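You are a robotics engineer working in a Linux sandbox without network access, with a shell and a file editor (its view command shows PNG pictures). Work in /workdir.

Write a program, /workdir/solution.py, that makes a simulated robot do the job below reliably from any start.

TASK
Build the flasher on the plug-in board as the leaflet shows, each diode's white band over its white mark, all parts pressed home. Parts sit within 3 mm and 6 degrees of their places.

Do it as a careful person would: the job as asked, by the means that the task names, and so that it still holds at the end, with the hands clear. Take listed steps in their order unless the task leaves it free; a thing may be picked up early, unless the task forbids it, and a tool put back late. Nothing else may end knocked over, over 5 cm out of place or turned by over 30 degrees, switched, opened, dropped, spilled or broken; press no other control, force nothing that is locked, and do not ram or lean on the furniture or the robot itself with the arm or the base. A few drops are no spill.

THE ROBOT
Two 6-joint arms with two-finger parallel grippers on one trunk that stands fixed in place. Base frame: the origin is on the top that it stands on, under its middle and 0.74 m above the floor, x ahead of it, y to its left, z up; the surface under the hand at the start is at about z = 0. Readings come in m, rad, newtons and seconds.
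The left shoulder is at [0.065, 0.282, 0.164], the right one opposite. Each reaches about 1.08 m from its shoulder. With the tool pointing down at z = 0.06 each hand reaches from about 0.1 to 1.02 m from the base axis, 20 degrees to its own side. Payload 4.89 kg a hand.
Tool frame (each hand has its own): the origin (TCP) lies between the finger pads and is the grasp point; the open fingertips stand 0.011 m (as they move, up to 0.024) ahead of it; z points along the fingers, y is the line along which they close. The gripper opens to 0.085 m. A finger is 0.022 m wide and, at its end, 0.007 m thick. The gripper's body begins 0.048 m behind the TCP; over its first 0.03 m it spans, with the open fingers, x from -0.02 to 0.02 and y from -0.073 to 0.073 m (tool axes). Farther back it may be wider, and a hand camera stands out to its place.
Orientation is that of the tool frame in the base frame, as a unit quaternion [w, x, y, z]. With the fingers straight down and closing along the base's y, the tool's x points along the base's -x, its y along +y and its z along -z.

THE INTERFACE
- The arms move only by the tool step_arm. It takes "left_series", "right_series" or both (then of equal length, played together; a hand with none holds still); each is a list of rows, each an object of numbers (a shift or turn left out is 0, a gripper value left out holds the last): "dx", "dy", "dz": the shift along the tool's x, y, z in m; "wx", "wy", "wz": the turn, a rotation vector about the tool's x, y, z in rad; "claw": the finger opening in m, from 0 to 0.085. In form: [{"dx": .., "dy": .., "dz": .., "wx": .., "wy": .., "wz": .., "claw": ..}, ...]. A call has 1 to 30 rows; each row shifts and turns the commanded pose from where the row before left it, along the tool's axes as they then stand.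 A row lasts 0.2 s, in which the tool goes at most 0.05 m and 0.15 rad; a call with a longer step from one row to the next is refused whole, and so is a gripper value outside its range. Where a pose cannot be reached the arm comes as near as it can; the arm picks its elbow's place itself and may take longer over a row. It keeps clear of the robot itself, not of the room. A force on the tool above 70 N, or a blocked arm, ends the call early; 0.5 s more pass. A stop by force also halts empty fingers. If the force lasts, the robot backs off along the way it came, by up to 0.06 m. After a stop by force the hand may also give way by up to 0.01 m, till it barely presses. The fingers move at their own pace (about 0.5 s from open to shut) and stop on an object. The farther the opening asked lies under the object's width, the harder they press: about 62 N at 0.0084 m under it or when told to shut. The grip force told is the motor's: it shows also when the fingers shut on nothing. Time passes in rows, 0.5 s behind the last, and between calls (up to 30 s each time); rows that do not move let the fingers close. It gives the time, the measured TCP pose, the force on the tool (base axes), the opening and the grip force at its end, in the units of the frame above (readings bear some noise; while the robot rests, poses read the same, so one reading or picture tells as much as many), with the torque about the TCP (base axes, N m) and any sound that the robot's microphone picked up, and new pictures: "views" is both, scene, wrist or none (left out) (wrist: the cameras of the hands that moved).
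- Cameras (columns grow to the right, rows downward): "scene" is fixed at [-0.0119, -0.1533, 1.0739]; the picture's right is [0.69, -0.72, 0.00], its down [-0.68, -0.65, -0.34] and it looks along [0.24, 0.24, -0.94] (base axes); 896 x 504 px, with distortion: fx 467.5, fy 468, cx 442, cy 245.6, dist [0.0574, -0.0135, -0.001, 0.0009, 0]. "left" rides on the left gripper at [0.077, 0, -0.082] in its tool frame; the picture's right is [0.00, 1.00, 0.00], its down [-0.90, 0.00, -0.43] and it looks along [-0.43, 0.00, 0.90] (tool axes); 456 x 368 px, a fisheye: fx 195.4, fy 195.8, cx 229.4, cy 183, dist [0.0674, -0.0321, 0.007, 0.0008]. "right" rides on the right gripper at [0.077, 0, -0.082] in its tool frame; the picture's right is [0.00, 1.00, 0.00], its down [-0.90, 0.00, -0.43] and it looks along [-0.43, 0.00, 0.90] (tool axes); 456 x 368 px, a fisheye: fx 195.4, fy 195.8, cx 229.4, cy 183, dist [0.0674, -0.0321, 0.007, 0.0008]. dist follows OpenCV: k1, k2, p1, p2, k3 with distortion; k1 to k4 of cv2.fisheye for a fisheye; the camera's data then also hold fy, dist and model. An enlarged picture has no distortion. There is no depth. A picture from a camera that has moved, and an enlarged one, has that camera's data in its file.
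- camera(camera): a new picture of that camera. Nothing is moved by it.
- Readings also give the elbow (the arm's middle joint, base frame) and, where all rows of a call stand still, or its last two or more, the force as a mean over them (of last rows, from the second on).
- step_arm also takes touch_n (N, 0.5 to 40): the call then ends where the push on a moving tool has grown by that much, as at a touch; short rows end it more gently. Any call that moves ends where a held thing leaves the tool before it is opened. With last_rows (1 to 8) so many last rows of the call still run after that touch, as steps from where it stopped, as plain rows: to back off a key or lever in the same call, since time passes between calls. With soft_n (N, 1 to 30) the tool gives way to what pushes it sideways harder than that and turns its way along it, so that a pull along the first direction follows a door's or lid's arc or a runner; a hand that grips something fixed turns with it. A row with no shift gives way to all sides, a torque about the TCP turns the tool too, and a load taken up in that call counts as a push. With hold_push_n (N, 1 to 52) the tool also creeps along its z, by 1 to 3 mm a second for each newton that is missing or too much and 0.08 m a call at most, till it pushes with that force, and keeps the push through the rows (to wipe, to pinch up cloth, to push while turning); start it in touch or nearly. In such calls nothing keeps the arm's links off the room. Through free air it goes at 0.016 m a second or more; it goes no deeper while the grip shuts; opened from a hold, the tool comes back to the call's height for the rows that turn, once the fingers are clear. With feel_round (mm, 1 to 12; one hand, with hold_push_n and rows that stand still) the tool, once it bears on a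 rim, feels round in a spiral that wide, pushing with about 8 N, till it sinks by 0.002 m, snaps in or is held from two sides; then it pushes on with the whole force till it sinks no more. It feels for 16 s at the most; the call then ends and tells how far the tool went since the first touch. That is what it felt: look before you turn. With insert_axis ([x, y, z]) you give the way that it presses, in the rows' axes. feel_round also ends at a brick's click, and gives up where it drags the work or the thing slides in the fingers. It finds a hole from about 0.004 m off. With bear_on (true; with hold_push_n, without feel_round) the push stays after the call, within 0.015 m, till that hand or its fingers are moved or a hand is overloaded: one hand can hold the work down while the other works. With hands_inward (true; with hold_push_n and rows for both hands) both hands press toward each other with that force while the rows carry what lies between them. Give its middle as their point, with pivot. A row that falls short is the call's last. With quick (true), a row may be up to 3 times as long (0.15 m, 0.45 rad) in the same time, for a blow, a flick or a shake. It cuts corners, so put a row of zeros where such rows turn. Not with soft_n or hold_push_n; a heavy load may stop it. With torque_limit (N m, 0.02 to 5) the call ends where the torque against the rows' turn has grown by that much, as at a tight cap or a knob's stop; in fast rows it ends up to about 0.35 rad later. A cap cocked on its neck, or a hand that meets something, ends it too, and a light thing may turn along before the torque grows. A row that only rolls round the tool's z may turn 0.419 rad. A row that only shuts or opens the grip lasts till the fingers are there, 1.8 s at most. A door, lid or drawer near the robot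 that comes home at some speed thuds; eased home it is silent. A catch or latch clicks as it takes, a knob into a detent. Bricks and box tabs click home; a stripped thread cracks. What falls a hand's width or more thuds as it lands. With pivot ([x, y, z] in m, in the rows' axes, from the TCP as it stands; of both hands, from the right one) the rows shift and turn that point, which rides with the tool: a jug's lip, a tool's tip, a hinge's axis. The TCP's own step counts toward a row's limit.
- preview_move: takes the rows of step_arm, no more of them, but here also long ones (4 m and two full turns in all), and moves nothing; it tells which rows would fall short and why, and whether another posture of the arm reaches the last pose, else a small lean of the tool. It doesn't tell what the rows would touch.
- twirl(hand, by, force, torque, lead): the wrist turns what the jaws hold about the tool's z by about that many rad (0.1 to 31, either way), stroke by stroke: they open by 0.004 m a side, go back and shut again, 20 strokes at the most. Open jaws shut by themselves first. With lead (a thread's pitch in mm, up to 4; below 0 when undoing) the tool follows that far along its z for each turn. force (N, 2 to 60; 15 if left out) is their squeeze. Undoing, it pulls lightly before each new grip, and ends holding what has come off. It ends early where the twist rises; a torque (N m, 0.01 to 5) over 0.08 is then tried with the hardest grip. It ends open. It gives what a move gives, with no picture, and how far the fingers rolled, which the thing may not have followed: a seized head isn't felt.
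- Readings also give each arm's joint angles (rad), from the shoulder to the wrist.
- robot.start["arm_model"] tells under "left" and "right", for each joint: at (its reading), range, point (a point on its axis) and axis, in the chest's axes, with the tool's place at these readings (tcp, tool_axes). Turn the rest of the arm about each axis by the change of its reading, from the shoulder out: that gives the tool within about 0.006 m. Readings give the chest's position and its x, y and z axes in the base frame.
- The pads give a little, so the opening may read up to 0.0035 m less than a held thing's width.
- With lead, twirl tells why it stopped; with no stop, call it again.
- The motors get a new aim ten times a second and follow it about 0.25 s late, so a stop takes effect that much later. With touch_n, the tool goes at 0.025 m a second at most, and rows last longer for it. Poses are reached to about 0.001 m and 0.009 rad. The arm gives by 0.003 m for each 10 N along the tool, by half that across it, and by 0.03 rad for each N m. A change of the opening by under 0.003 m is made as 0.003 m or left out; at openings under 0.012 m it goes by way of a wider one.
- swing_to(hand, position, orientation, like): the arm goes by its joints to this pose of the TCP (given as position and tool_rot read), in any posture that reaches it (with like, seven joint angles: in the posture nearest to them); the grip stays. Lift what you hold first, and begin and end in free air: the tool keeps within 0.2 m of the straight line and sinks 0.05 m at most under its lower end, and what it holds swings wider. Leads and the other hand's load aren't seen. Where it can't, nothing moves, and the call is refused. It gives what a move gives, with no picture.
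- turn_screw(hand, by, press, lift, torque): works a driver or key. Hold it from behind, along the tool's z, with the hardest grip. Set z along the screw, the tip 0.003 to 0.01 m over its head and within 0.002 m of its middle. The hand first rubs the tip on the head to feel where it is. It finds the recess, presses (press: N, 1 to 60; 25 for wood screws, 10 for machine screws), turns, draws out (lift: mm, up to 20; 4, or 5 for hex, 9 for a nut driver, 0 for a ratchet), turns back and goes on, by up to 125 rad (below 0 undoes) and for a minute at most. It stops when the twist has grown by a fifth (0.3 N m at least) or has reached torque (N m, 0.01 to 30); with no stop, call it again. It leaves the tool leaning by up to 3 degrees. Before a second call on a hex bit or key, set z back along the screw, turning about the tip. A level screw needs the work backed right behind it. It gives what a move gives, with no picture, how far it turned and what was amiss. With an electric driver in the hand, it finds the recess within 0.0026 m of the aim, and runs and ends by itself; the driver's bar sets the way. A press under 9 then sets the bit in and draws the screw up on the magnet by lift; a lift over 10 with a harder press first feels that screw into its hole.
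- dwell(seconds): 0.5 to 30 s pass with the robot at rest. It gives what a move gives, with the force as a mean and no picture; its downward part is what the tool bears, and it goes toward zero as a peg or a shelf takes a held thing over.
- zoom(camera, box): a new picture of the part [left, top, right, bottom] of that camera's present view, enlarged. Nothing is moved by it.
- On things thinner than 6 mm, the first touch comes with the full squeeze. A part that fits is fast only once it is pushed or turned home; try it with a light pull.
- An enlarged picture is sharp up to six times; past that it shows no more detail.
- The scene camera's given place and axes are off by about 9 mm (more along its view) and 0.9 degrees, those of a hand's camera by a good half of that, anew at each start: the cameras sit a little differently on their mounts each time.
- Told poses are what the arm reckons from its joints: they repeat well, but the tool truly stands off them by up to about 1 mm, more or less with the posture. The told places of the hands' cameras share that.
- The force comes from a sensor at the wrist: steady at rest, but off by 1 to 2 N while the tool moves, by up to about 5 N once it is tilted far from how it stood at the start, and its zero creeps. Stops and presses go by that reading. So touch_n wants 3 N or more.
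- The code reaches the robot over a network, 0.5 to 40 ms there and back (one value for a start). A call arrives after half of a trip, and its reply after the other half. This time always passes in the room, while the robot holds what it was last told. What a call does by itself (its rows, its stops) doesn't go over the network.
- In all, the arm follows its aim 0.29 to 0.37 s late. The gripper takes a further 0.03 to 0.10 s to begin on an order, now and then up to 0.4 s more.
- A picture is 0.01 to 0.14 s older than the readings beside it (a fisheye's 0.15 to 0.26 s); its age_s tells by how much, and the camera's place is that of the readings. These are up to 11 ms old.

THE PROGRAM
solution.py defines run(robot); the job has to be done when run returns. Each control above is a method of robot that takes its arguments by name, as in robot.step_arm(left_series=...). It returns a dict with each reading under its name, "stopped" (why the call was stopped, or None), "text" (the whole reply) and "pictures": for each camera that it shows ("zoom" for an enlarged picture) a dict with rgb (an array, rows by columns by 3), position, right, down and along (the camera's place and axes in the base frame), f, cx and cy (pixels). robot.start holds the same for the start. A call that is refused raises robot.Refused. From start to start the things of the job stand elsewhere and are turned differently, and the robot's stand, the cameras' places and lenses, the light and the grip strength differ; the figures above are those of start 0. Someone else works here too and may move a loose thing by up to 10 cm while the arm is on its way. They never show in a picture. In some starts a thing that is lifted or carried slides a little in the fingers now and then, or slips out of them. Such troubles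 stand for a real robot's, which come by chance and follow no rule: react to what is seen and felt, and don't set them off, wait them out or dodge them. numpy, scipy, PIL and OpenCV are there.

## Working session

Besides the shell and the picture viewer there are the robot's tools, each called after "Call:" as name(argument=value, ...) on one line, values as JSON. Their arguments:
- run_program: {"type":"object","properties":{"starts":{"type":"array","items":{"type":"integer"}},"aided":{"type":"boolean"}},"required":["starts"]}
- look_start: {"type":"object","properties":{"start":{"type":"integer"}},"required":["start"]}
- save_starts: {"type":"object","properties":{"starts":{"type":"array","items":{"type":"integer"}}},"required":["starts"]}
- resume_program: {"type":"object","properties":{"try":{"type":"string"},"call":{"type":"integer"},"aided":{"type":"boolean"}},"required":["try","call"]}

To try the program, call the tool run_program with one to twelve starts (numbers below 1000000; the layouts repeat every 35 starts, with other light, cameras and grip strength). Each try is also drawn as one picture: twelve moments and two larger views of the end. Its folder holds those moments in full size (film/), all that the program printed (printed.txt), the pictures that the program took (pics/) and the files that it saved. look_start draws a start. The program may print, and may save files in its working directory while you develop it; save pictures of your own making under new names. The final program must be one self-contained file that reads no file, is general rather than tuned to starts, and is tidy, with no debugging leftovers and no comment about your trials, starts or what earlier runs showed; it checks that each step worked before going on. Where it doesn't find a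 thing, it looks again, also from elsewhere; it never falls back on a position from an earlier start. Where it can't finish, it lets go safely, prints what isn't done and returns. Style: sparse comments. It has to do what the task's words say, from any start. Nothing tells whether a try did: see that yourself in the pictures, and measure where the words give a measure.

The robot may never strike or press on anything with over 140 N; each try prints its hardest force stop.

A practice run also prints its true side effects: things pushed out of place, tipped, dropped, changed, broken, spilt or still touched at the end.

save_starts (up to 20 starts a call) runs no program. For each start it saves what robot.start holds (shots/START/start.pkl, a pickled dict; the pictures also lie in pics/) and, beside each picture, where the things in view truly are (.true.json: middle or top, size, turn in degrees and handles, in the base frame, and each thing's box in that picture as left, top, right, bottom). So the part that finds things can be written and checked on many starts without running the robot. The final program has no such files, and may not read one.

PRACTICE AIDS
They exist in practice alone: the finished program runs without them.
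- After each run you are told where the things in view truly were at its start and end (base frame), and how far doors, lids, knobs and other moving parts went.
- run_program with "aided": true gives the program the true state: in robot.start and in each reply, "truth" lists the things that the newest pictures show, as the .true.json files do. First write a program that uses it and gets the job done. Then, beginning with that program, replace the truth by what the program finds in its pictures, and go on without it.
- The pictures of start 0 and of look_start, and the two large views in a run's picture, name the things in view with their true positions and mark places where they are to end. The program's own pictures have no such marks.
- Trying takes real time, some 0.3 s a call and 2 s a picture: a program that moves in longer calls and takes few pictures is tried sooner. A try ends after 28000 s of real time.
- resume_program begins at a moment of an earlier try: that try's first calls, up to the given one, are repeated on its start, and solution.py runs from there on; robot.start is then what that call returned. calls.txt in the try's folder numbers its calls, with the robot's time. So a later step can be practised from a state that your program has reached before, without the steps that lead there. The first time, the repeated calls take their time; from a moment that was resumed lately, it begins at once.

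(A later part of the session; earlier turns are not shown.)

```bash
cd /workdir; cat src/60_hand.py src/70_bench.py src/75_survey.py src/76_find.py
```

```text
# ---------------------------------------------------------------- hands

class Hand:
    """One arm with its gripper and camera. Poses and joint angles here are the true ones, as calibrated."""

    def __init__(self, robot, name):
        self.robot, self.name, self.arm = robot, name, Arm(robot.start, name)
        self.lens = robot.start["pictures"][name]
        self.offsets, self.grey = np.zeros(6), np.full(3, np.log(190), np.float32)
        self.opening, self.load, self.sightings, self.tried = 0.085, None, [], []
        self.read(robot.start)
        self.aim = self.told
        self.told_mount = inverse(self.told) @ told_camera(self.lens)
        self.mount = self.told_mount

    def read(self, reply):
        w, x, y, z = reply[self.name + "_tool_rot"]
        self.told = pose(Rotation.from_quat([x, y, z, w]).as_matrix(), reply[self.name + "_position"])
        self.joints = np.array(reply[self.name + "_joint angles"])[[0, 1, 3, 4, 5, 6]]
        self.told[:3, :3] = self.arm.forward(self.joints)[:3, :3]
        self.force = np.array(reply[self.name + "_force"])
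        self.width = reply[self.name + "_gripper_width"]

    def corrected(self, told, joints):
        return self.arm.forward(joints + self.offsets) @ inverse(self.arm.forward(joints)) @ told

    @property
    def q(self):
        return self.joints + self.offsets

    @property
    def tool(self):
        return self.corrected(self.told, self.joints)

    def shape(self, opening=None):
        """Gripper and load in the tool's frame."""
        solids = gripper_solids(self.opening if opening is None else opening)
        return solids if self.load is None else join(solids, placed(self.load.grip, self.load.shape))

    def solids(self, q=None, bare=False):
        shape = gripper_solids(self.opening) if bare else self.shape()
        return join(self.arm.foot, *self.arm.solids(self.q if q is None else q, shape))

    def release(self):
        part, self.load = self.load, None
        part.pose, part.grip, part.views = self.tool @ part.grip, None, []
        return part

    def follow(self, path, claw=None, **options):
        """Sends the arm through these joint angles, a row each. Returns the last reply."""
        aims = self.arm.forward(np.asarray(path) - self.offsets)
        while len(aims):
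            gap, angle = apart(self.aim, aims[0])
            lead = int(max(gap / 0.048, angle / 0.145))
            aims = np.concatenate([between(self.aim, aims[0], np.arange(1, lead + 1) / (lead + 1)), aims])
            batch, aims = aims[:30], aims[30:]
            moves = inverse(np.concatenate([self.aim[None], batch[:-1]])) @ batch
            rows = [dict(zip(("dx", "dy", "dz", "wx", "wy", "wz"), map(float, row)))
                    for row in np.c_[moves[:, :3, 3], rotvec(moves[:, :3, :3])]]
            if claw is not None:
                rows[0]["claw"] = self.opening = float(claw)
            reply = self.robot.step_arm(**{self.name + "_series": rows}, **options)
            self.read(reply)
            self.aim = batch[-1]
            gap, angle = apart(self.aim, self.told)
            free = np.linalg.norm(self.force) < 5
            if reply["stopped"] or (gap > 0.008 and free) or angle > 0.06:
                self.aim = self.told
                break
            if free and not len(aims):
                self.aim = pose(between(self.aim, self.told, 0.25)[:3, :3],
                                between(self.aim, self.told, min(0.2 + 0.4 * gap / MM, 0.9))[:3, 3])
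        self.check_load()
        return reply

    def check_load(self):
        if self.load is not None and self.width < 2 * MM:
            self.opening = 0.0
            raise Slip(self.release())

    def travel(self, corners, pace=1.0, claw=None):
        path = np.concatenate([self.arm.steps(a, b, 0.045 * pace, 0.135 * pace) for a, b in zip(corners, corners[1:])])
        last = path[-2] if len(path) > 1 else corners[0]
        path = np.concatenate([path[:-1], [0.3 * last + 0.7 * path[-1]], [path[-1]] * 3])
        if self.follow(path, claw)["stopped"]:
            raise Setback(f"the {self.name} arm was stopped")
        return np.abs(self.q - corners[-1]).max() < 0.05

    def line(self, goal, step=0.02, rest=1, claw=None, **options):
        """Moves the tool straight to a pose."""
        start = self.corrected(self.aim, self.joints)
        gap, angle = apart(start, goal)
        count = int(max(gap / step, angle / 0.1)) + 1
        path = self.arm.solve(between(start, goal, np.minimum(np.arange(1, count + rest + 1) / count, 1)), strict=False)
        if not np.isfinite(path).all():
            raise Setback("a pose is out of reach")
        return self.follow(path, claw, **options)

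    def creep(self, goal):
        """Moves slowly to a pose unless something is in the way. Returns whether it got there."""
        for _ in range(3):
            gap = apart(self.tool, goal)[0]
            reply = self.line(goal, touch_n=6)
            if not reply["stopped"] or not 2 * MM < apart(self.tool, goal)[0] < gap - 3 * MM:
                break
        if not reply["stopped"] and apart(self.tool, goal)[0] > MM:
            self.line(goal, touch_n=6)
        return apart(self.tool, goal)[0] < 3 * MM

    def feel(self):
        """Feels round for the sockets under a part that bears on the board."""
        reply = self.robot.step_arm(**{self.name + "_series": [{"dz": 0.0}] * 5}, hold_push_n=12, feel_round=4,
                                    insert_axis=(-self.tool[2, :3]).tolist())
        self.read(reply)
        self.aim = self.told
        self.check_load()
        return reply

    def claw(self, opening):
        self.read(self.robot.step_arm(**{self.name + "_series": [{"claw": float(opening)}]}))
        self.opening = self.width

    def look(self, middle, radius):
        """An enlarged picture of a ball about this point, or None if it lies outside the camera's view."""
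        local = carry(inverse(self.tool @ self.mount), middle[None])[0]
        if local[2] < 0.64 * np.linalg.norm(local):
            return None
        flat = local[:2] / local[2]
        reach = radius / local[2] * np.sqrt(1 + flat @ flat)
        sides = np.c_[flat + reach * np.array([(-1, 0), (0, -1), (1, 0), (0, 1)]), np.ones(4)]
        pixels = fisheye_pixels(self.lens, sides)
        height, width = self.lens["rgb"].shape[:2]
        window = np.clip([pixels[0, 0], pixels[1, 1], pixels[2, 0], pixels[3, 1]], 0, [width, height] * 2)
        if min(window[2:] - window[:2]) < 16:
            return None
        picture = self.robot.zoom(camera=self.name, box=[int(round(v)) for v in window])["pictures"]["zoom"]
        told = told_camera(picture) @ inverse(self.told_mount)
        view = View(picture, self.corrected(told, self.joints) @ self.mount, self)
        view.told, view.joints = told, self.joints
        return view

    def lookouts(self, target, distances, slants, headings=12):
        """Joint angles from which the camera has a point in the open part of its view, with the camera's poses."""
        circle = np.arange(headings) * 2 * np.pi / headings
        distance, slant, around, turn, off = grid(distances, np.radians(slants), circle, circle, np.radians([0, 22])).T
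        toward = -np.c_[np.sin(slant) * np.cos(around), np.sin(slant) * np.sin(around), np.cos(slant)]
        turns = axes_from(toward, np.c_[np.cos(turn), np.sin(turn), 0 * turn]) @ about(X, -off)
        cameras = pose(turns, target - toward * distance[:, None])
        q = self.arm.solve(cameras @ inverse(self.mount))
        keep = np.isfinite(q[:, 0]) & ((slant > 0) | (around == 0))
        return q[keep], cameras[keep]


def calibrate(hands, board):
    """Fits the cameras' mounts, the joints' zeros and the board's pose to the sockets seen."""
    sightings = [sighting for hand in hands for sighting in hand.sightings]

    def apply(values):
        for k, hand in enumerate(hands):
            hand.mount = hand.told_mount @ nudge(values[4 + 12 * k:10 + 12 * k])
            hand.offsets = values[10 + 12 * k:16 + 12 * k]
        for view, _, _ in sightings:
            view.camera = view.hand.corrected(view.told, view.joints) @ view.hand.mount
        return level_pose(values)

    def misses(values):
        sockets = carry(apply(values), SOCKETS)
        seen = [(view.project(sockets[found])[0] - pixels).ravel() for view, found, pixels in sightings]
        return np.concatenate(seen + [0.3 * (values - prior) / spread])

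    prior = np.r_[board[:2, 3], BOARD_SIZE[2], heading(board), np.zeros(24)]
    spread = np.r_[1, 1, 0.0005, 1, ([0.006] * 3 + [0.01] * 3 + [0.0015] * 6) * 2]
    board = apply(least_squares(misses, prior, loss="soft_l1", f_scale=0.5, x_scale=MM).x)
    points = carry(board, grid(np.linspace(-0.1, 0.1, 21), np.linspace(-0.13, 0.13, 27), [0]))
    for hand in hands:
        greys = [view.sample(view.soft(1), points[None])[0, view.shows(points, 3) & view.open_to(points)]
                 for view, _, _ in hand.sightings]
        if greys:
            hand.grey = np.log(np.median(np.concatenate(greys), 0))
    return board


# ---------------------------------------------------------------- the bench

TABLE = box([-0.15, -2, -0.1], [2, 2, 0])
BOARD_SHAPE = join(box(-BOARD_SIZE * [0.5, 0.5, 1], BOARD_SIZE * [0.5, 0.5, 0]),
                   box_mm((-11, 11), (-161, 161), (-22, -15)))
HOLDER_SHAPE = box(-HOLDER_SIZE / 2, HOLDER_SIZE / 2)
LEAFLET_PLATE = pose(about(Y, LEAFLET_LEAN)) @ shift(Z * LEAFLET_SIZE[2] / 2)
LEAFLET_SHAPE = join(placed(LEAFLET_PLATE, box(-LEAFLET_SIZE / 2, LEAFLET_SIZE / 2)),
                     box_mm((100, 200), (-120, 120), (0, 190)))
RESTS = np.array([[swing, -0.25, 1.6, 1.35, np.pi / 2, 0] for swing in (-0.7, -1.2, -1.8, -2.4)])


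class Part:
    """A plug-in part: on the table it has a pose, in a hand also a grip (its pose in the tool's frame)."""

    def __init__(self, colour, place):
        self.colour, self.pose, self.shape = colour, place, part_solids(colour)
        self.odds, self.quality, self.views = np.zeros(len(FLIPS)), 0.0, []
        self.grip, self.square, self.moves, self.slot = None, False, 0, None

    @property
    def middle(self):
        return self.pose[:3, 3]

    @property
    def lead(self):
        """How sure it is which side the pins, and a diode's band, are on."""
        return self.odds[0] - self.odds[1:4 if self.colour in DIODES + ("black",) else 3].max()

    def weigh(self, scores):
        """Adds evidence on the flips of the pose. Returns the flip that is now the likeliest."""
        odds = 0.7 * self.odds + scores
        best = 0 if odds.argmax() == 3 and self.colour not in DIODES + ("black",) else odds.argmax()
        self.odds = odds[best ^ np.arange(len(FLIPS))]
        return FLIPS[best]

    def solids(self):
        return placed(self.pose, self.shape)


class Bench:
    """What is known of the things on the table, and moves that keep clear of them."""

    def __init__(self, robot):
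        self.robot, self.hands = robot, [Hand(robot, name) for name in HANDS]
        self.board, self.leaflet, self.holders, self.parts = None, None, [], []

    def other(self, hand):
        return self.hands[1 - self.hands.index(hand)]

    def things(self, without=()):
        solids = [TRUNK] + [placed(T, HOLDER_SHAPE) for T in self.holders]
        solids += [placed(T, shape) for T, shape in ((self.board, BOARD_SHAPE), (self.leaflet, LEAFLET_SHAPE))
                   if T is not None]
        return join(*solids, *(part.solids() for part in self.parts if part.grip is None and part not in without))

    def screens(self):
        """The tall things that hide parts of the table."""
        return TRUNK if self.leaflet is None else join(TRUNK, placed(self.leaflet @ shift(-0.006 * X), LEAFLET_SHAPE))

    def bounds(self):
        """The table and the wall, and the places where unknown things may stand."""
        x, y = (0.25, 0) if self.board is None else self.board[:2, 3]
        solids = [TABLE, box([x + 0.43, -2, 0], [2, 2, 2])]
        if self.leaflet is None:
            solids += [box([x + 0.13, -2, 0], [2, 2, 0.28]), box([-0.15, -2, 0], [2, 2, 0.06])]
        for side in (-1, 1):
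            edge = y + side * 0.58
            solids += [box([back, edge, 0], [2, 2 * side, top]) for back, top in ((-0.15, 0.07), (0.29, 0.14), (0.38, 0.29))]
        return join(*solids)

    def obstacles(self, hand, without=(), arm=True):
        other = self.other(hand)
        return join(self.things(without), self.bounds(), other.solids() if arm else other.arm.foot)

    def room(self, hand, q, shape, without=(), enough=0.03, yielding=True):
        """Least gaps of an arm at these joint angles, once the other one has made way if it is to."""
        if not yielding:
            return hand.arm.room(q, shape, self.obstacles(hand, without), enough)
        gaps, other = hand.arm.room(q, shape, self.obstacles(hand, without, arm=False), enough), self.other(hand)
        solids = join(*hand.arm.solids(np.atleast_2d(q), shape))
        return np.minimum(gaps, np.max([clearance(solids, other.solids(rest), enough) for rest in RESTS], 0))

    def go(self, hand, q, claw=None, pace=1.0):
        """Moves an arm to these joint angles through free air; the other arm makes way."""
        other, shape = self.other(hand), hand.shape(hand.opening if claw is None else max(claw, hand.opening))
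        there = join(*hand.arm.solids(q, shape))
        self.clear_of(other, there)
        for attempt in range(3):
            if attempt and other.load is None:
                self.make_way(other, there, far=attempt == 2)
            corners = hand.arm.route(hand.q, q, shape, self.obstacles(hand))
            if corners is not None and hand.travel(corners, pace, claw):
                return
        raise Setback(f"the {hand.name} arm found no way")

    def make_way(self, hand, solids, far=False):
        """Rests an arm where it is clear of these solids."""
        room = np.array([clearance(hand.solids(q)[len(hand.arm.foot):], solids, 0.06) for q in RESTS])
        for k in np.argsort(-room.round(2) - np.arange(len(RESTS)) * (1e-4 if far else -1e-4), kind="stable"):
            if np.abs(hand.q - RESTS[k]).max() < 0.05:
                return
            corners = hand.arm.route(hand.q, RESTS[k], hand.shape(), self.obstacles(hand))
            if corners is not None and hand.travel(corners):
                return

    def sight(self, hand, q, points, blockers):
        """Which of these points the hand's camera would see from these joint angles."""
        camera = hand.arm.forward(q) @ hand.mount
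        pixels = fisheye_pixels(hand.lens, carry(inverse(camera), points))
        seen = ((pixels > 25) & (pixels < np.array(hand.lens["rgb"].shape[1::-1]) - 25)).all(-1)
        if seen.any():
            seen[seen] = first_hit(camera[:3, 3], points[seen] - camera[:3, 3], join(hand.solids(q, bare=True), blockers)) > 1
        return seen

    def look(self, hand, middle, radius):
        view = hand.look(middle, radius)
        if view is not None:
            view.robot = join(*(hand.solids(bare=True) for hand in self.hands))
        return view

    def lookout(self, hand, points, distances, slants, penalty=None, blockers=TRUNK):
        """Takes the camera to a near, free place from which it sees most of these points."""
        q, cameras = hand.lookouts(points.mean(0), distances, slants)
        cost = np.abs(q - hand.q).max(1) + 0.1 * np.abs(q - hand.q).sum(1) + (penalty(cameras) if penalty else 0)
        order, other, options = np.argsort(cost), self.other(hand), []
        blockers = join(blockers, other.arm.foot if other.load is None else other.solids(bare=True))
        for batch in np.array_split(order, max(len(order) // 40, 1)):
            if len(batch) and (len(options) < 3 or cost[batch[0]] < min(options)[0]):
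                for k in batch[self.room(hand, q[batch], hand.shape(), yielding=other.load is None) > 0.018]:
                    share = self.sight(hand, q[k], points, blockers).mean()
                    if share > 0.3:
                        options.append((cost[k] + 5 * (1 - share), k))
        for _, k in sorted(options)[:3]:
            self.clear_of(other, join(balls(points.mean(0), cameras[k, :3, 3], 0.04, 6), hand.solids(q[k])))
            try:
                return self.go(hand, q[k])
            except Setback:
                continue
        raise Setback("there is no place to look from")

    def clear_of(self, hand, solids):
        if hand.load is None and clearance(hand.solids()[len(hand.arm.foot):], solids) < 0.02:
            self.make_way(hand, solids)


# ---------------------------------------------------------------- looking round

def rise(bench):
    """Lifts both hands clear of whatever may stand on the table."""
    for hand in bench.hands:
        hand.line(shift(Z * max(0.36 - hand.tool[2, 3], 0.001)) @ hand.tool, step=0.04)


def find_board(bench):
    for hand, y in zip(bench.hands * 3, (0.12, -0.1, 0.35, 0.12, -0.1, -0.3)):
        target = np.array([0.27, y, BOARD_SIZE[2]])
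        bench.make_way(bench.other(hand), balls(target, target + 0.5 * Z, 0.2, 4))
        bench.lookout(hand, target[None], [0.45, 0.5], [0, 12])
        for step in (0, 0.15, -0.15):
            view = bench.look(hand, target + step * Y, 0.26)
            board = view and spot_board(view, shift(target + step * Y), 0.2, 0.6)
            if board is not None:
                view = bench.look(hand, board[:3, 3], 0.16)
                match = view and match_board(view, board)
                if match:
                    bench.board = match[2]
                    return
    raise Setback("the board is not in sight")


def stations(bench, hand):
    """Joint angles from which a hand's camera looks down on the table."""
    x, y = bench.board[:2, 3]
    ex, ey, ez, turn, lean = grid(x + np.arange(-0.3, 0.25, 0.1), y + np.arange(-0.4, 0.45, 0.1), [0.3, 0.38, 0.46],
                                  np.arange(8) * np.pi / 4, np.radians([-5, -22])).T
    turns = axes_from(-Z, np.c_[np.cos(turn), np.sin(turn), 0 * turn]) @ about(X, lean)
    q = hand.arm.solve(pose(turns, np.c_[ex, ey, ez]) @ inverse(hand.mount))
    q = q[np.isfinite(q[:, 0])]
    q = q[RNG.permutation(len(q))[:500]]
    return q[bench.room(hand, q, hand.shape()) > 0.025]


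def survey(bench):
    """Pictures of the whole work area, each spot from several sides. Calibrates the cameras on the way."""
    tiles = carry(bench.board, grid([-0.27, -0.09, 0.07, 0.23], np.arange(-2, 3) * 0.185, [0.01 - BOARD_SIZE[2]]))
    spots = (tiles[:, None] + grid([-0.055, 0, 0.055], [-0.06, 0, 0.06], [0])).reshape(-1, 3)
    tile_of = np.repeat(np.arange(len(tiles)), 9)
    eyes_on, views = [[] for _ in spots], []

    def sight_board(hand):
        view = bench.look(hand, bench.board[:3, 3], 0.15)
        match = view and match_board(view, bench.board)
        if match:
            hand.sightings.append((view, *match[:2]))

    def worth(eye, seen):
        slant = np.hypot(*(eye - spots)[:, :2].T) / eye[2]
        fresh = [min([1] + [np.linalg.norm(eye - old) / 0.2 for old in olds]) * 0.55 ** len(olds) for olds in eyes_on]
        return seen * (slant < 1.05) * np.array(fresh) * (spots[:, 0] > -0.12)

    for hand in sorted(bench.hands, key=lambda hand: np.linalg.norm(hand.tool[:3, 3] - bench.board[:3, 3])):
        other = bench.other(hand)
        bench.make_way(other, balls(bench.board[:3, 3], bench.board[:3, 3] + 0.5 * Z, 0.3, 3))
        taken = []
        for distance in (0.26, 0.2, 0.2)[len(hand.sightings):]:
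            bench.lookout(hand, carry(bench.board, SOCKETS[::4]), [distance, distance + 0.05], [20, 32],
                          lambda cameras: sum(4 * np.maximum(1.9 - apart(cameras, old)[1], 0) for old in taken))
            taken.append(hand.tool @ hand.mount)
            sight_board(hand)
        bench.board = calibrate(bench.hands, bench.board)
        options = stations(bench, hand)
        eyes = (hand.arm.forward(options) @ hand.mount)[:, :3, 3]
        blockers = join(TRUNK, other.solids())
        own = hand.arm.side * (spots[:, 1] - np.clip(bench.board[1, 3], -0.1, 0.1)) > -0.08
        seen = [bench.sight(hand, q, spots, blockers) for q in options]
        for _ in range(4 if not views else 7):
            gains = np.array([(worth(eye, sees) * np.where(own, 1, 0.3)).sum() for eye, sees in zip(eyes, seen)])
            best = np.argmax(gains / (1 + 0.1 * np.abs(options - hand.q).max(1)))
            if gains[best] < 6:
                break
            try:
                bench.go(hand, options[best])
            except Setback:
                seen[best] = seen[best] & False
                continue
            sight_board(hand)
            gain = worth(eyes[best], bench.sight(hand, hand.q, spots, join(TRUNK, other.solids())))
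            for tile in np.nonzero(np.bincount(tile_of, gain) > 0.6)[0]:
                view = bench.look(hand, tiles[tile], 0.125)
                if view is not None:
                    views.append(view)
                    for k in np.nonzero((tile_of == tile) & (gain > 0))[0]:
                        eyes_on[k].append(eyes[best])
    bench.board = calibrate(bench.hands, bench.board)
    for view in views:
        view.camera = view.hand.corrected(view.told, view.joints) @ view.hand.mount
    return views


def find_furniture(bench, views):
    bench.holders = [fit_holder(views, bench.board @ shift([0, y, HOLDER_SIZE[2] / 2 - BOARD_SIZE[2]]), 0.04, 0.2)
                     for y in (0.25, -0.25)]
    bench.leaflet = fit_leaflet(views, bench.board @ shift([0.2, 0, -BOARD_SIZE[2]]))


def fit_part(bench, part, views, middle, hints=()):
    """Looks for a part near a place in these pictures. Sets its pose, how well that fits and how sure its turn is."""
    views = views_of(views, middle, bench.screens())
    if len(views) < 2:
        return False
    evidence = Evidence(views, part.colour, middle, bench.things([part]))
    part.pose, part.odds = evidence.search(join(TABLE, bench.things(bench.parts)), hints)
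    part.quality, part.views = evidence.quality(part.pose), views
    return True


def find_parts(bench, views, middle, reach):
    """Adds the parts that are missing from the bench's list and show in these pictures."""
    wanted = [slot[0] for step in STEPS for slot in step]
    for part in bench.parts:
        wanted.remove(part.colour)
    options = []
    for colour, peaks in blobs(views, middle, reach, sorted(set(wanted)), bench.things(bench.parts), bench.screens()).items():
        peaks = [peak for peak in peaks if all(np.linalg.norm(peak[1][:2] - part.middle[:2]) > 0.017 for part in bench.parts)]
        for strength, place in peaks[:wanted.count(colour) + 2]:
            part = Part(colour, shift(place))
            if (fit_part(bench, part, views, place) and part.quality > SEEN
                    and clearance(part.solids()[:1], bench.things(bench.parts)) > -4 * MM):
                options.append((part.quality + 0.5 * strength, part))
    for _, part in sorted(options, key=lambda option: -option[0]):
        if part.colour in wanted and all(np.linalg.norm(part.middle - old.middle) > 0.015 for old in bench.parts):
            wanted.remove(part.colour)
            bench.parts.append(part)
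```

```bash
cd /workdir; cat src/78_check.py src/80_holds.py
```

```text
# ---------------------------------------------------------------- checking what is known

def slide_fit(evidence, start, frame, reach, swing):
    """The best pose that a part may have slid and turned to in the plane across a frame's z."""
    ticks, turns = np.arange(-reach, reach + MM / 2, 1.5 * MM), np.radians(np.arange(-swing, swing + 1, 4))
    x, y, turn = grid(ticks, ticks, turns).T
    frame = pose(frame, start[:3, 3])
    trials = frame @ pose(about(Z, turn), np.c_[x, y, 0 * x]) @ inverse(frame) @ start
    scores = evidence.score(trials, 0) + evidence.score(trials, 1, True)
    return trials[np.argmax(scores - np.hypot(x, y) / MM - 25 * np.abs(turn))]


def confirm(bench, part, views):
    """Whether new pictures show a loose part where it is thought to lie. If so, its pose is refined with them."""
    evidence = Evidence(views, part.colour, part.middle, bench.things([part]))
    start = slide_fit(evidence, part.pose, np.eye(3), 3 * MM, 4)
    found = evidence.polish(start, (1, 1, 1, 4, 4, 4))
    if evidence.quality(found) < 0.2 or apart(found, part.pose)[0] > 5 * MM:
        return False
    flip = part.weigh(evidence.score(found @ FLIPS, 1, True))
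    old = sorted(part.views, key=lambda view: np.linalg.norm(view.eye - part.middle) / view.f)[:3]
    evidence = Evidence(views + old, part.colour, part.middle, bench.things([part]))
    found = evidence.polish(found @ flip, (2, 2, 2, 5, 5, 5), (1.5, 1, 0.6), [0.2] * len(views) + [1] * len(old))
    ground = join(TABLE, bench.things(bench.parts))
    part.pose = evidence.settle(found, 0.2 - first_hit(part.middle * [1, 1, 0] + 0.2 * Z, -Z[None], ground)[0])
    part.views = views + old
    return True


def measure_grip(bench, hand):
    """Finds with both cameras how a part sits in the fingers. Returns its pose as the other hand has it, or None."""
    part, start = hand.load, hand.tool @ hand.load.grip
    views = [bench.look(one, start[:3, 3], 0.045) for one in (hand, bench.other(hand))]
    if None in views:
        return None
    evidence = Evidence(views, part.colour, start[:3, 3], bench.things(), shaded=True)
    start = slide_fit(evidence, start, hand.tool[:3, :3] @ about(X, np.pi / 2), 12 * MM, 24)
    closing = np.eye(3)[np.abs(part.grip[1, :3]).argmax()]
    found = evidence.polish(start, np.r_[3 - 2.5 * closing, 0.5 + 6 * closing], slack=[0.05, 1.5])
    seen = evidence.polish(found, (2, 2, 2, 0.3, 0.3, 0.3), (2, 1.2, 0.6), [1.5, 0.05])
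    part.quality = max(evidence.quality(T) for T in (found, seen))
    if part.quality < SEEN:
        return None
    flip = part.weigh(evidence.score(seen @ FLIPS, 1, True))
    part.grip = inverse(hand.tool) @ found @ flip
    return seen @ flip


def inspect(bench, hand):
    """Brings the other hand's camera to a held part and measures the grip."""
    helper, part = bench.other(hand), hand.load

    def from_the_side():
        place = hand.tool @ part.grip
        points = carry(place, grid([-0.015, 0.015], [-0.012, 0.012], [-0.025, 0.01]))

        def penalty(cameras):
            toward = unit(cameras[:, :3, 3] - place[:3, 3])
            return (3 * np.abs(toward @ place[:3, 2]) + 3 * np.abs(np.abs(toward @ hand.tool[:3, 1]) - 0.7)
                    + 4 * (apart(cameras, helper.tool @ helper.mount)[0] < 0.05))

        bench.lookout(helper, points, [0.16, 0.22, 0.3], [45, 65, 80], penalty)

    try:
        from_the_side()
    except Setback:
        q = hand.arm.solve(pose(about(Z, np.arange(8) * np.pi / 4) @ about(Y, np.pi), bench.board[:3, 3] + 0.15 * Z))
        bench.go(hand, q[np.nanargmin(np.abs(q - hand.q).max(1))])
        from_the_side()
    return measure_grip(bench, hand) is not None


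def squared(grip):
    """A grip as closing jaws make it: the part square to them and in their middle."""
    axis = np.abs(grip[1, :3]).argmax()
    closing = grip[:3, axis] * np.sign(grip[1, axis])
    turn = rotation(np.cross(closing, Y)) @ grip[:3, :3]
    return pose(turn, grip[:3, 3] * [1, 0, 1] + (axis == 2) * turn[:, 2] * PIN_LENGTH / 2)


def look_round(bench, middle, radius, count):
    """Pictures of a spot from several sides."""
    points, views = middle + grid([-0.6, 0, 0.6], [-0.6, 0, 0.6], [0]) * radius, []
    distance = max(0.16, 2 * radius)

    def alike(cameras):
        return sum(4 * np.maximum(0.8 - np.arccos(unit(cameras[:, :3, 3] - middle) @ unit(view.eye - middle) * 0.999), 0)
                   for view in views)

    for _ in range(count):
        for hand in sorted(bench.hands, key=lambda hand: np.linalg.norm(hand.tool[:3, 3] - middle)):
            try:
                bench.lookout(hand, points, [distance, distance + 0.06, distance + 0.15], [0, 18, 36], alike, bench.screens())
            except Setback:
                continue
            views += filter(None, [bench.look(hand, middle, radius)])
            break
    return views


def update(bench, views, middle, reach):
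    """Brings the list of loose parts up to date with new pictures."""
    for part in [part for part in bench.parts if part.slot is None and part.grip is None]:
        showing = views_of(views, part.middle, bench.screens())
        if len(showing) >= 2 and not confirm(bench, part, showing):
            bench.parts.remove(part)
    find_parts(bench, views, middle, reach)


def refresh(bench, middle, radius=0.14):
    middle = np.r_[middle[:2], 0.015]
    update(bench, look_round(bench, middle, radius, 3), middle, (radius, radius))


def take_stock(bench):
    views = survey(bench)
    find_furniture(bench, views)
    update(bench, views, bench.board[:3, 3] - 0.02 * X, (0.36, 0.5))


# ---------------------------------------------------------------- choosing how to hold a part

WAY_IN = 0.06
BACK, HOVER = shift(-WAY_IN * Z), shift(WAY_IN * Z)
PAD_WIDTH = 22 * MM
STEEP = np.cos(np.radians(50))

# A hold is the tool's pose in the part's frame. A pick without a width takes the part by its corners.
Pick = namedtuple("Pick", "cost part hand hold opening width")


@functools.cache
def holds(colour):
    """The holds on two opposite sides of a part, with the width of each and how poor it is."""
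    half, found = half_size(colour), []
    side, angle, depth, offset = grid([1, -1], np.arange(24) * np.pi / 12, np.array([-6, -2, 2, 6, 11]) * MM,
                                      np.array([0, -4, 4, -8, 8]) * MM).T
    for axis, closing in enumerate(np.eye(3)):
        pins = PIN_LENGTH * (axis == 2)
        width = 2 * half[axis] + pins
        y, z = side[:, None] * closing, about(closing, angle) @ np.roll(closing, 1)
        x = np.cross(y, z)
        tools = pose(np.stack([x, y, z], -1), z * (depth - fingertip(width))[:, None] + x * offset[:, None] - Z * pins / 2)

        def under_pad(points):
            local = carry(inverse(tools), points)
            return np.minimum(PAD_WIDTH / 2 - np.abs(local[..., 0]), fingertip(width) - local[..., 2])

        ticks = np.linspace(-0.95, 0.95, 20)
        area = (under_pad(np.roll(grid([0], ticks, ticks), axis, 1) * half) > 0).mean(1) * 4 * half.prod() / half[axis]
        flaw = 1.5 * np.maximum(1 - area / (300 * MM ** 2), 0) + 25 * np.abs(offset) + 10 * np.abs(depth - 6 * MM)
        good = area > 110 * MM ** 2
        if pins:
            tips = np.sort(under_pad(np.c_[pin_places(colour), 0 * pin_places(colour)[:, 0]]), axis=1)
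            good &= (tips[:, -1] > 3.5 * MM) | (tips[:, -2] > MM)
        found.append((tools[good], np.full(good.sum(), width), flaw[good] + 0.4 * (axis == 2)))
    return [np.concatenate(column) for column in zip(*found)]


def corner_holds(part):
    """Holds from straight above at any turn, on whatever comes between the fingers, with the width of each."""
    ticks = np.linspace(-1, 1, 7)
    points = np.concatenate([solid[:3] + grid(ticks, ticks, ticks) * solid[12:15] for solid in part.shape])
    yaw, depth, offset = grid(np.arange(48) * np.pi / 24, np.array([-3, 2, 6]) * MM, np.array([0, -4, 4, -8, 8]) * MM).T
    tools = inverse(part.pose) @ pose(about(Z, yaw) @ about(Y, np.pi), part.middle)
    tools = tools @ shift(np.c_[offset, 0 * offset, depth - fingertip(0.04)])
    local = carry(inverse(tools), points)
    taken = (np.abs(local[..., 0]) < PAD_WIDTH / 2 + 2 * MM) & (local[..., 2] < fingertip(0.04) + 2 * MM)
    low, high = np.where(taken, local[..., 1], 1).min(1), np.where(taken, local[..., 1], -1).max(1)
    good = high - low > 0.015
    widths = np.ceil((high - low) / (2 * MM)) * 2 * MM
    return (tools @ shift((low + high)[:, None] / 2 * Y))[good], widths[good], (60 * np.abs(offset) - 80 * depth + 1)[good]


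def from_top(tools, widths, slack=1.0):
    """Whether a part can be pressed into the board with these holds."""
    tip = tools[..., :3, 3] + tools[..., :3, 2] * fingertip(widths)[..., None]
    return ((tools[..., 2, 2] < -np.cos(0.2 * slack)) & (np.hypot(tip[..., 0], tip[..., 1]) < 6 * MM * slack)
            & (tip[..., 2] > -(8 + 2 * slack) * MM) & (tip[..., 2] < (1 + 2 * slack) * MM))


def top_holds(colour):
    """The holds by which a part is taken over from the other hand."""
    widths = 2 * half_size(colour)[[1, 1, 0, 0]]
    turns = about(Z, np.array([0, 2, 1, 3]) * np.pi / 2) @ about(Y, np.pi)
    return pose(turns, (fingertip(widths) - 6 * MM)[:, None] * Z), widths


def gaps_by_width(tools, widths, shape, fixed, enough=0.01):
    """Least gaps between fixed solids and grippers whose shape depends on the width."""
    gaps = np.zeros(len(tools))
    for width in np.unique(widths):
        gaps[widths == width] = clearance(placed(tools[widths == width], shape(width)), fixed, enough)
    return gaps


def can_pass(tools, widths, hold, width):
    """Whether a second hand can come in to a hold, and the first then leave these."""
    def moving(width):
        return swept(gripper_solids(width + 0.012), WAY_IN)

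    return np.minimum(gaps_by_width(tools, widths, gripper_solids, placed(hold, moving(width))),
                      gaps_by_width(tools, widths, moving, placed(hold, gripper_solids(width)))) > 2.5 * MM


def reach_all(hand, *tools):
    """Joint angles for poses that follow each other in straight moves; nan where one of them is out of reach."""
    q = np.array([hand.arm.solve(T) for T in tools])
    return np.where((np.abs(q - q[0]).max((0, -1)) < 0.7)[..., None], q, np.nan)


def seats(bench, hand, part, slots, hold, width):
    """The slots that a hand can put a part into with a hold: (slot, the part's pose there, joint angles above it)."""
    flips = FLIPS[:1] if part.colour in DIODES + ("black",) else FLIPS[[0, 3]]
    options = [(slot, bench.board @ slot_pose(slot) @ flip) for slot in slots if slot[0] == part.colour for flip in flips]
    if not options:
        return []
    tools = np.array([home for _, home in options]) @ hold
    low, high = reach_all(hand, shift(0.004 * Z) @ tools, HOVER @ tools)
    good = np.isfinite(low[:, 0])
    for q, least in ((low, MM), (high, 0.008)):
        if good.any():
            good[good] = bench.room(hand, q[good], gripper_solids(width + 0.01), [part], 0.01) > least
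    return [(*options[k], high[k]) for k in np.nonzero(good)[0]]


def remaining_effort(bench, hand, part, slots, tools, widths):
    """What is left to do after each of these holds: plug in (0), hand over first (1), or lay down and pick again."""
    effort = np.where(np.abs(tools[:, 1, 2]) > STEEP, 3.0, 4.0)
    for hold, width, extra in zip(*top_holds(part.colour), (1, 1, 1.3, 1.3)):
        if seats(bench, bench.other(hand), part, slots, hold, width):
            passing = extra + 0.8 * np.maximum(tools[:, 2, 2], 0)
            effort = np.where(can_pass(tools, widths, hold, width), np.minimum(effort, passing), effort)
    for k in np.nonzero(from_top(tools, widths))[0]:
        if seats(bench, hand, part, slots, tools[k], widths[k]):
            effort[k] = 0.3 * abs(tools[k, 0, 1])
    return effort


def best_pick(bench, part, slots, rough=False):
    """The best way to pick a part up where it lies, or None."""
    tools, widths, flaws = corner_holds(part) if rough else holds(part.colour)
    world = part.pose @ tools
    keep = world[:, 2, 2] < -STEEP
    keep[keep] = gaps_by_width(world[keep], widths[keep], gripper_solids, TABLE) > 2 * MM
    tools, widths, world = tools[keep], widths[keep], world[keep]
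    flaws = flaws[keep] + 1.5 * (1 + world[:, 2, 2])

    fixed, best, openings, sideways = bench.things([part]), np.zeros(len(tools)), widths.copy(), 0 * widths
    for spare, aside in np.array([(7, 0), (4.5, 0), (4.5, 2), (4.5, -2), (3, 0), (3, 1.5), (3, -1.5), (1.5, 0)]) * MM:
        k = np.nonzero(best < spare - abs(aside))[0]
        gaps = gaps_by_width(world[k] @ shift(aside * Y), widths[k] + 2 * spare,
                             lambda opening: swept(gripper_solids(opening), WAY_IN), fixed)
        gaps = np.minimum(gaps, spare - abs(aside))
        k, gaps = k[gaps > best[k]], gaps[gaps > best[k]]
        best[k], openings[k], sideways[k] = gaps, widths[k] + 2 * spare, aside
    keep = best > 0.7 * MM
    tools, widths, openings = (tools @ shift(sideways[:, None] * Y))[keep], widths[keep], openings[keep]
    flaws, world = flaws[keep] + 4 * MM / best[keep], part.pose @ tools

    options = []
    for hand in bench.hands if keep.any() else ():
        q = reach_all(hand, world, world @ BACK, HOVER @ world)
        k = np.nonzero(np.isfinite(q[0, :, 0]))[0]
        effort = 4 if rough or not len(k) else remaining_effort(bench, hand, part, slots, tools[k], widths[k])
        cost = flaws[k] + effort + 0.04 * np.abs(q[1, k] - hand.q).max(1) + max(-hand.arm.side * part.middle[1], 0)
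        for gap, angle in (apart(world[k], old) for old in hand.tried):
            cost += (gap < 0.03) * (0.3 + 1.5 * (angle < 0.4))
        k, cost = k[np.argsort(cost)], np.sort(cost)
        for first in range(0, len(k), 24):
            batch = k[first:first + 24]
            shape = gripper_solids(openings[batch].max())[6:]
            room = bench.room(hand, q[:, batch].reshape(-1, 6), shape, [part], 0.012).reshape(3, -1).min(0)
            for cost_here, index, gap in zip(cost[first:], batch, room):
                if gap > 4 * MM:
                    options.append(Pick(cost_here + 0.012 / gap - 1, part, hand, tools[index], openings[index],
                                        None if rough else widths[index]))
            if (room > 0.01).any():
                break
    return min(options, key=lambda pick: pick.cost, default=None)


def plan_pick(bench, part, slots):
    picks = [best_pick(bench, part, slots)]
    if picks[0] is None or picks[0].cost > 5.5:
        picks.append(best_pick(bench, part, slots, rough=True))
    return min(filter(None, picks), key=lambda pick: pick.cost, default=None)
```

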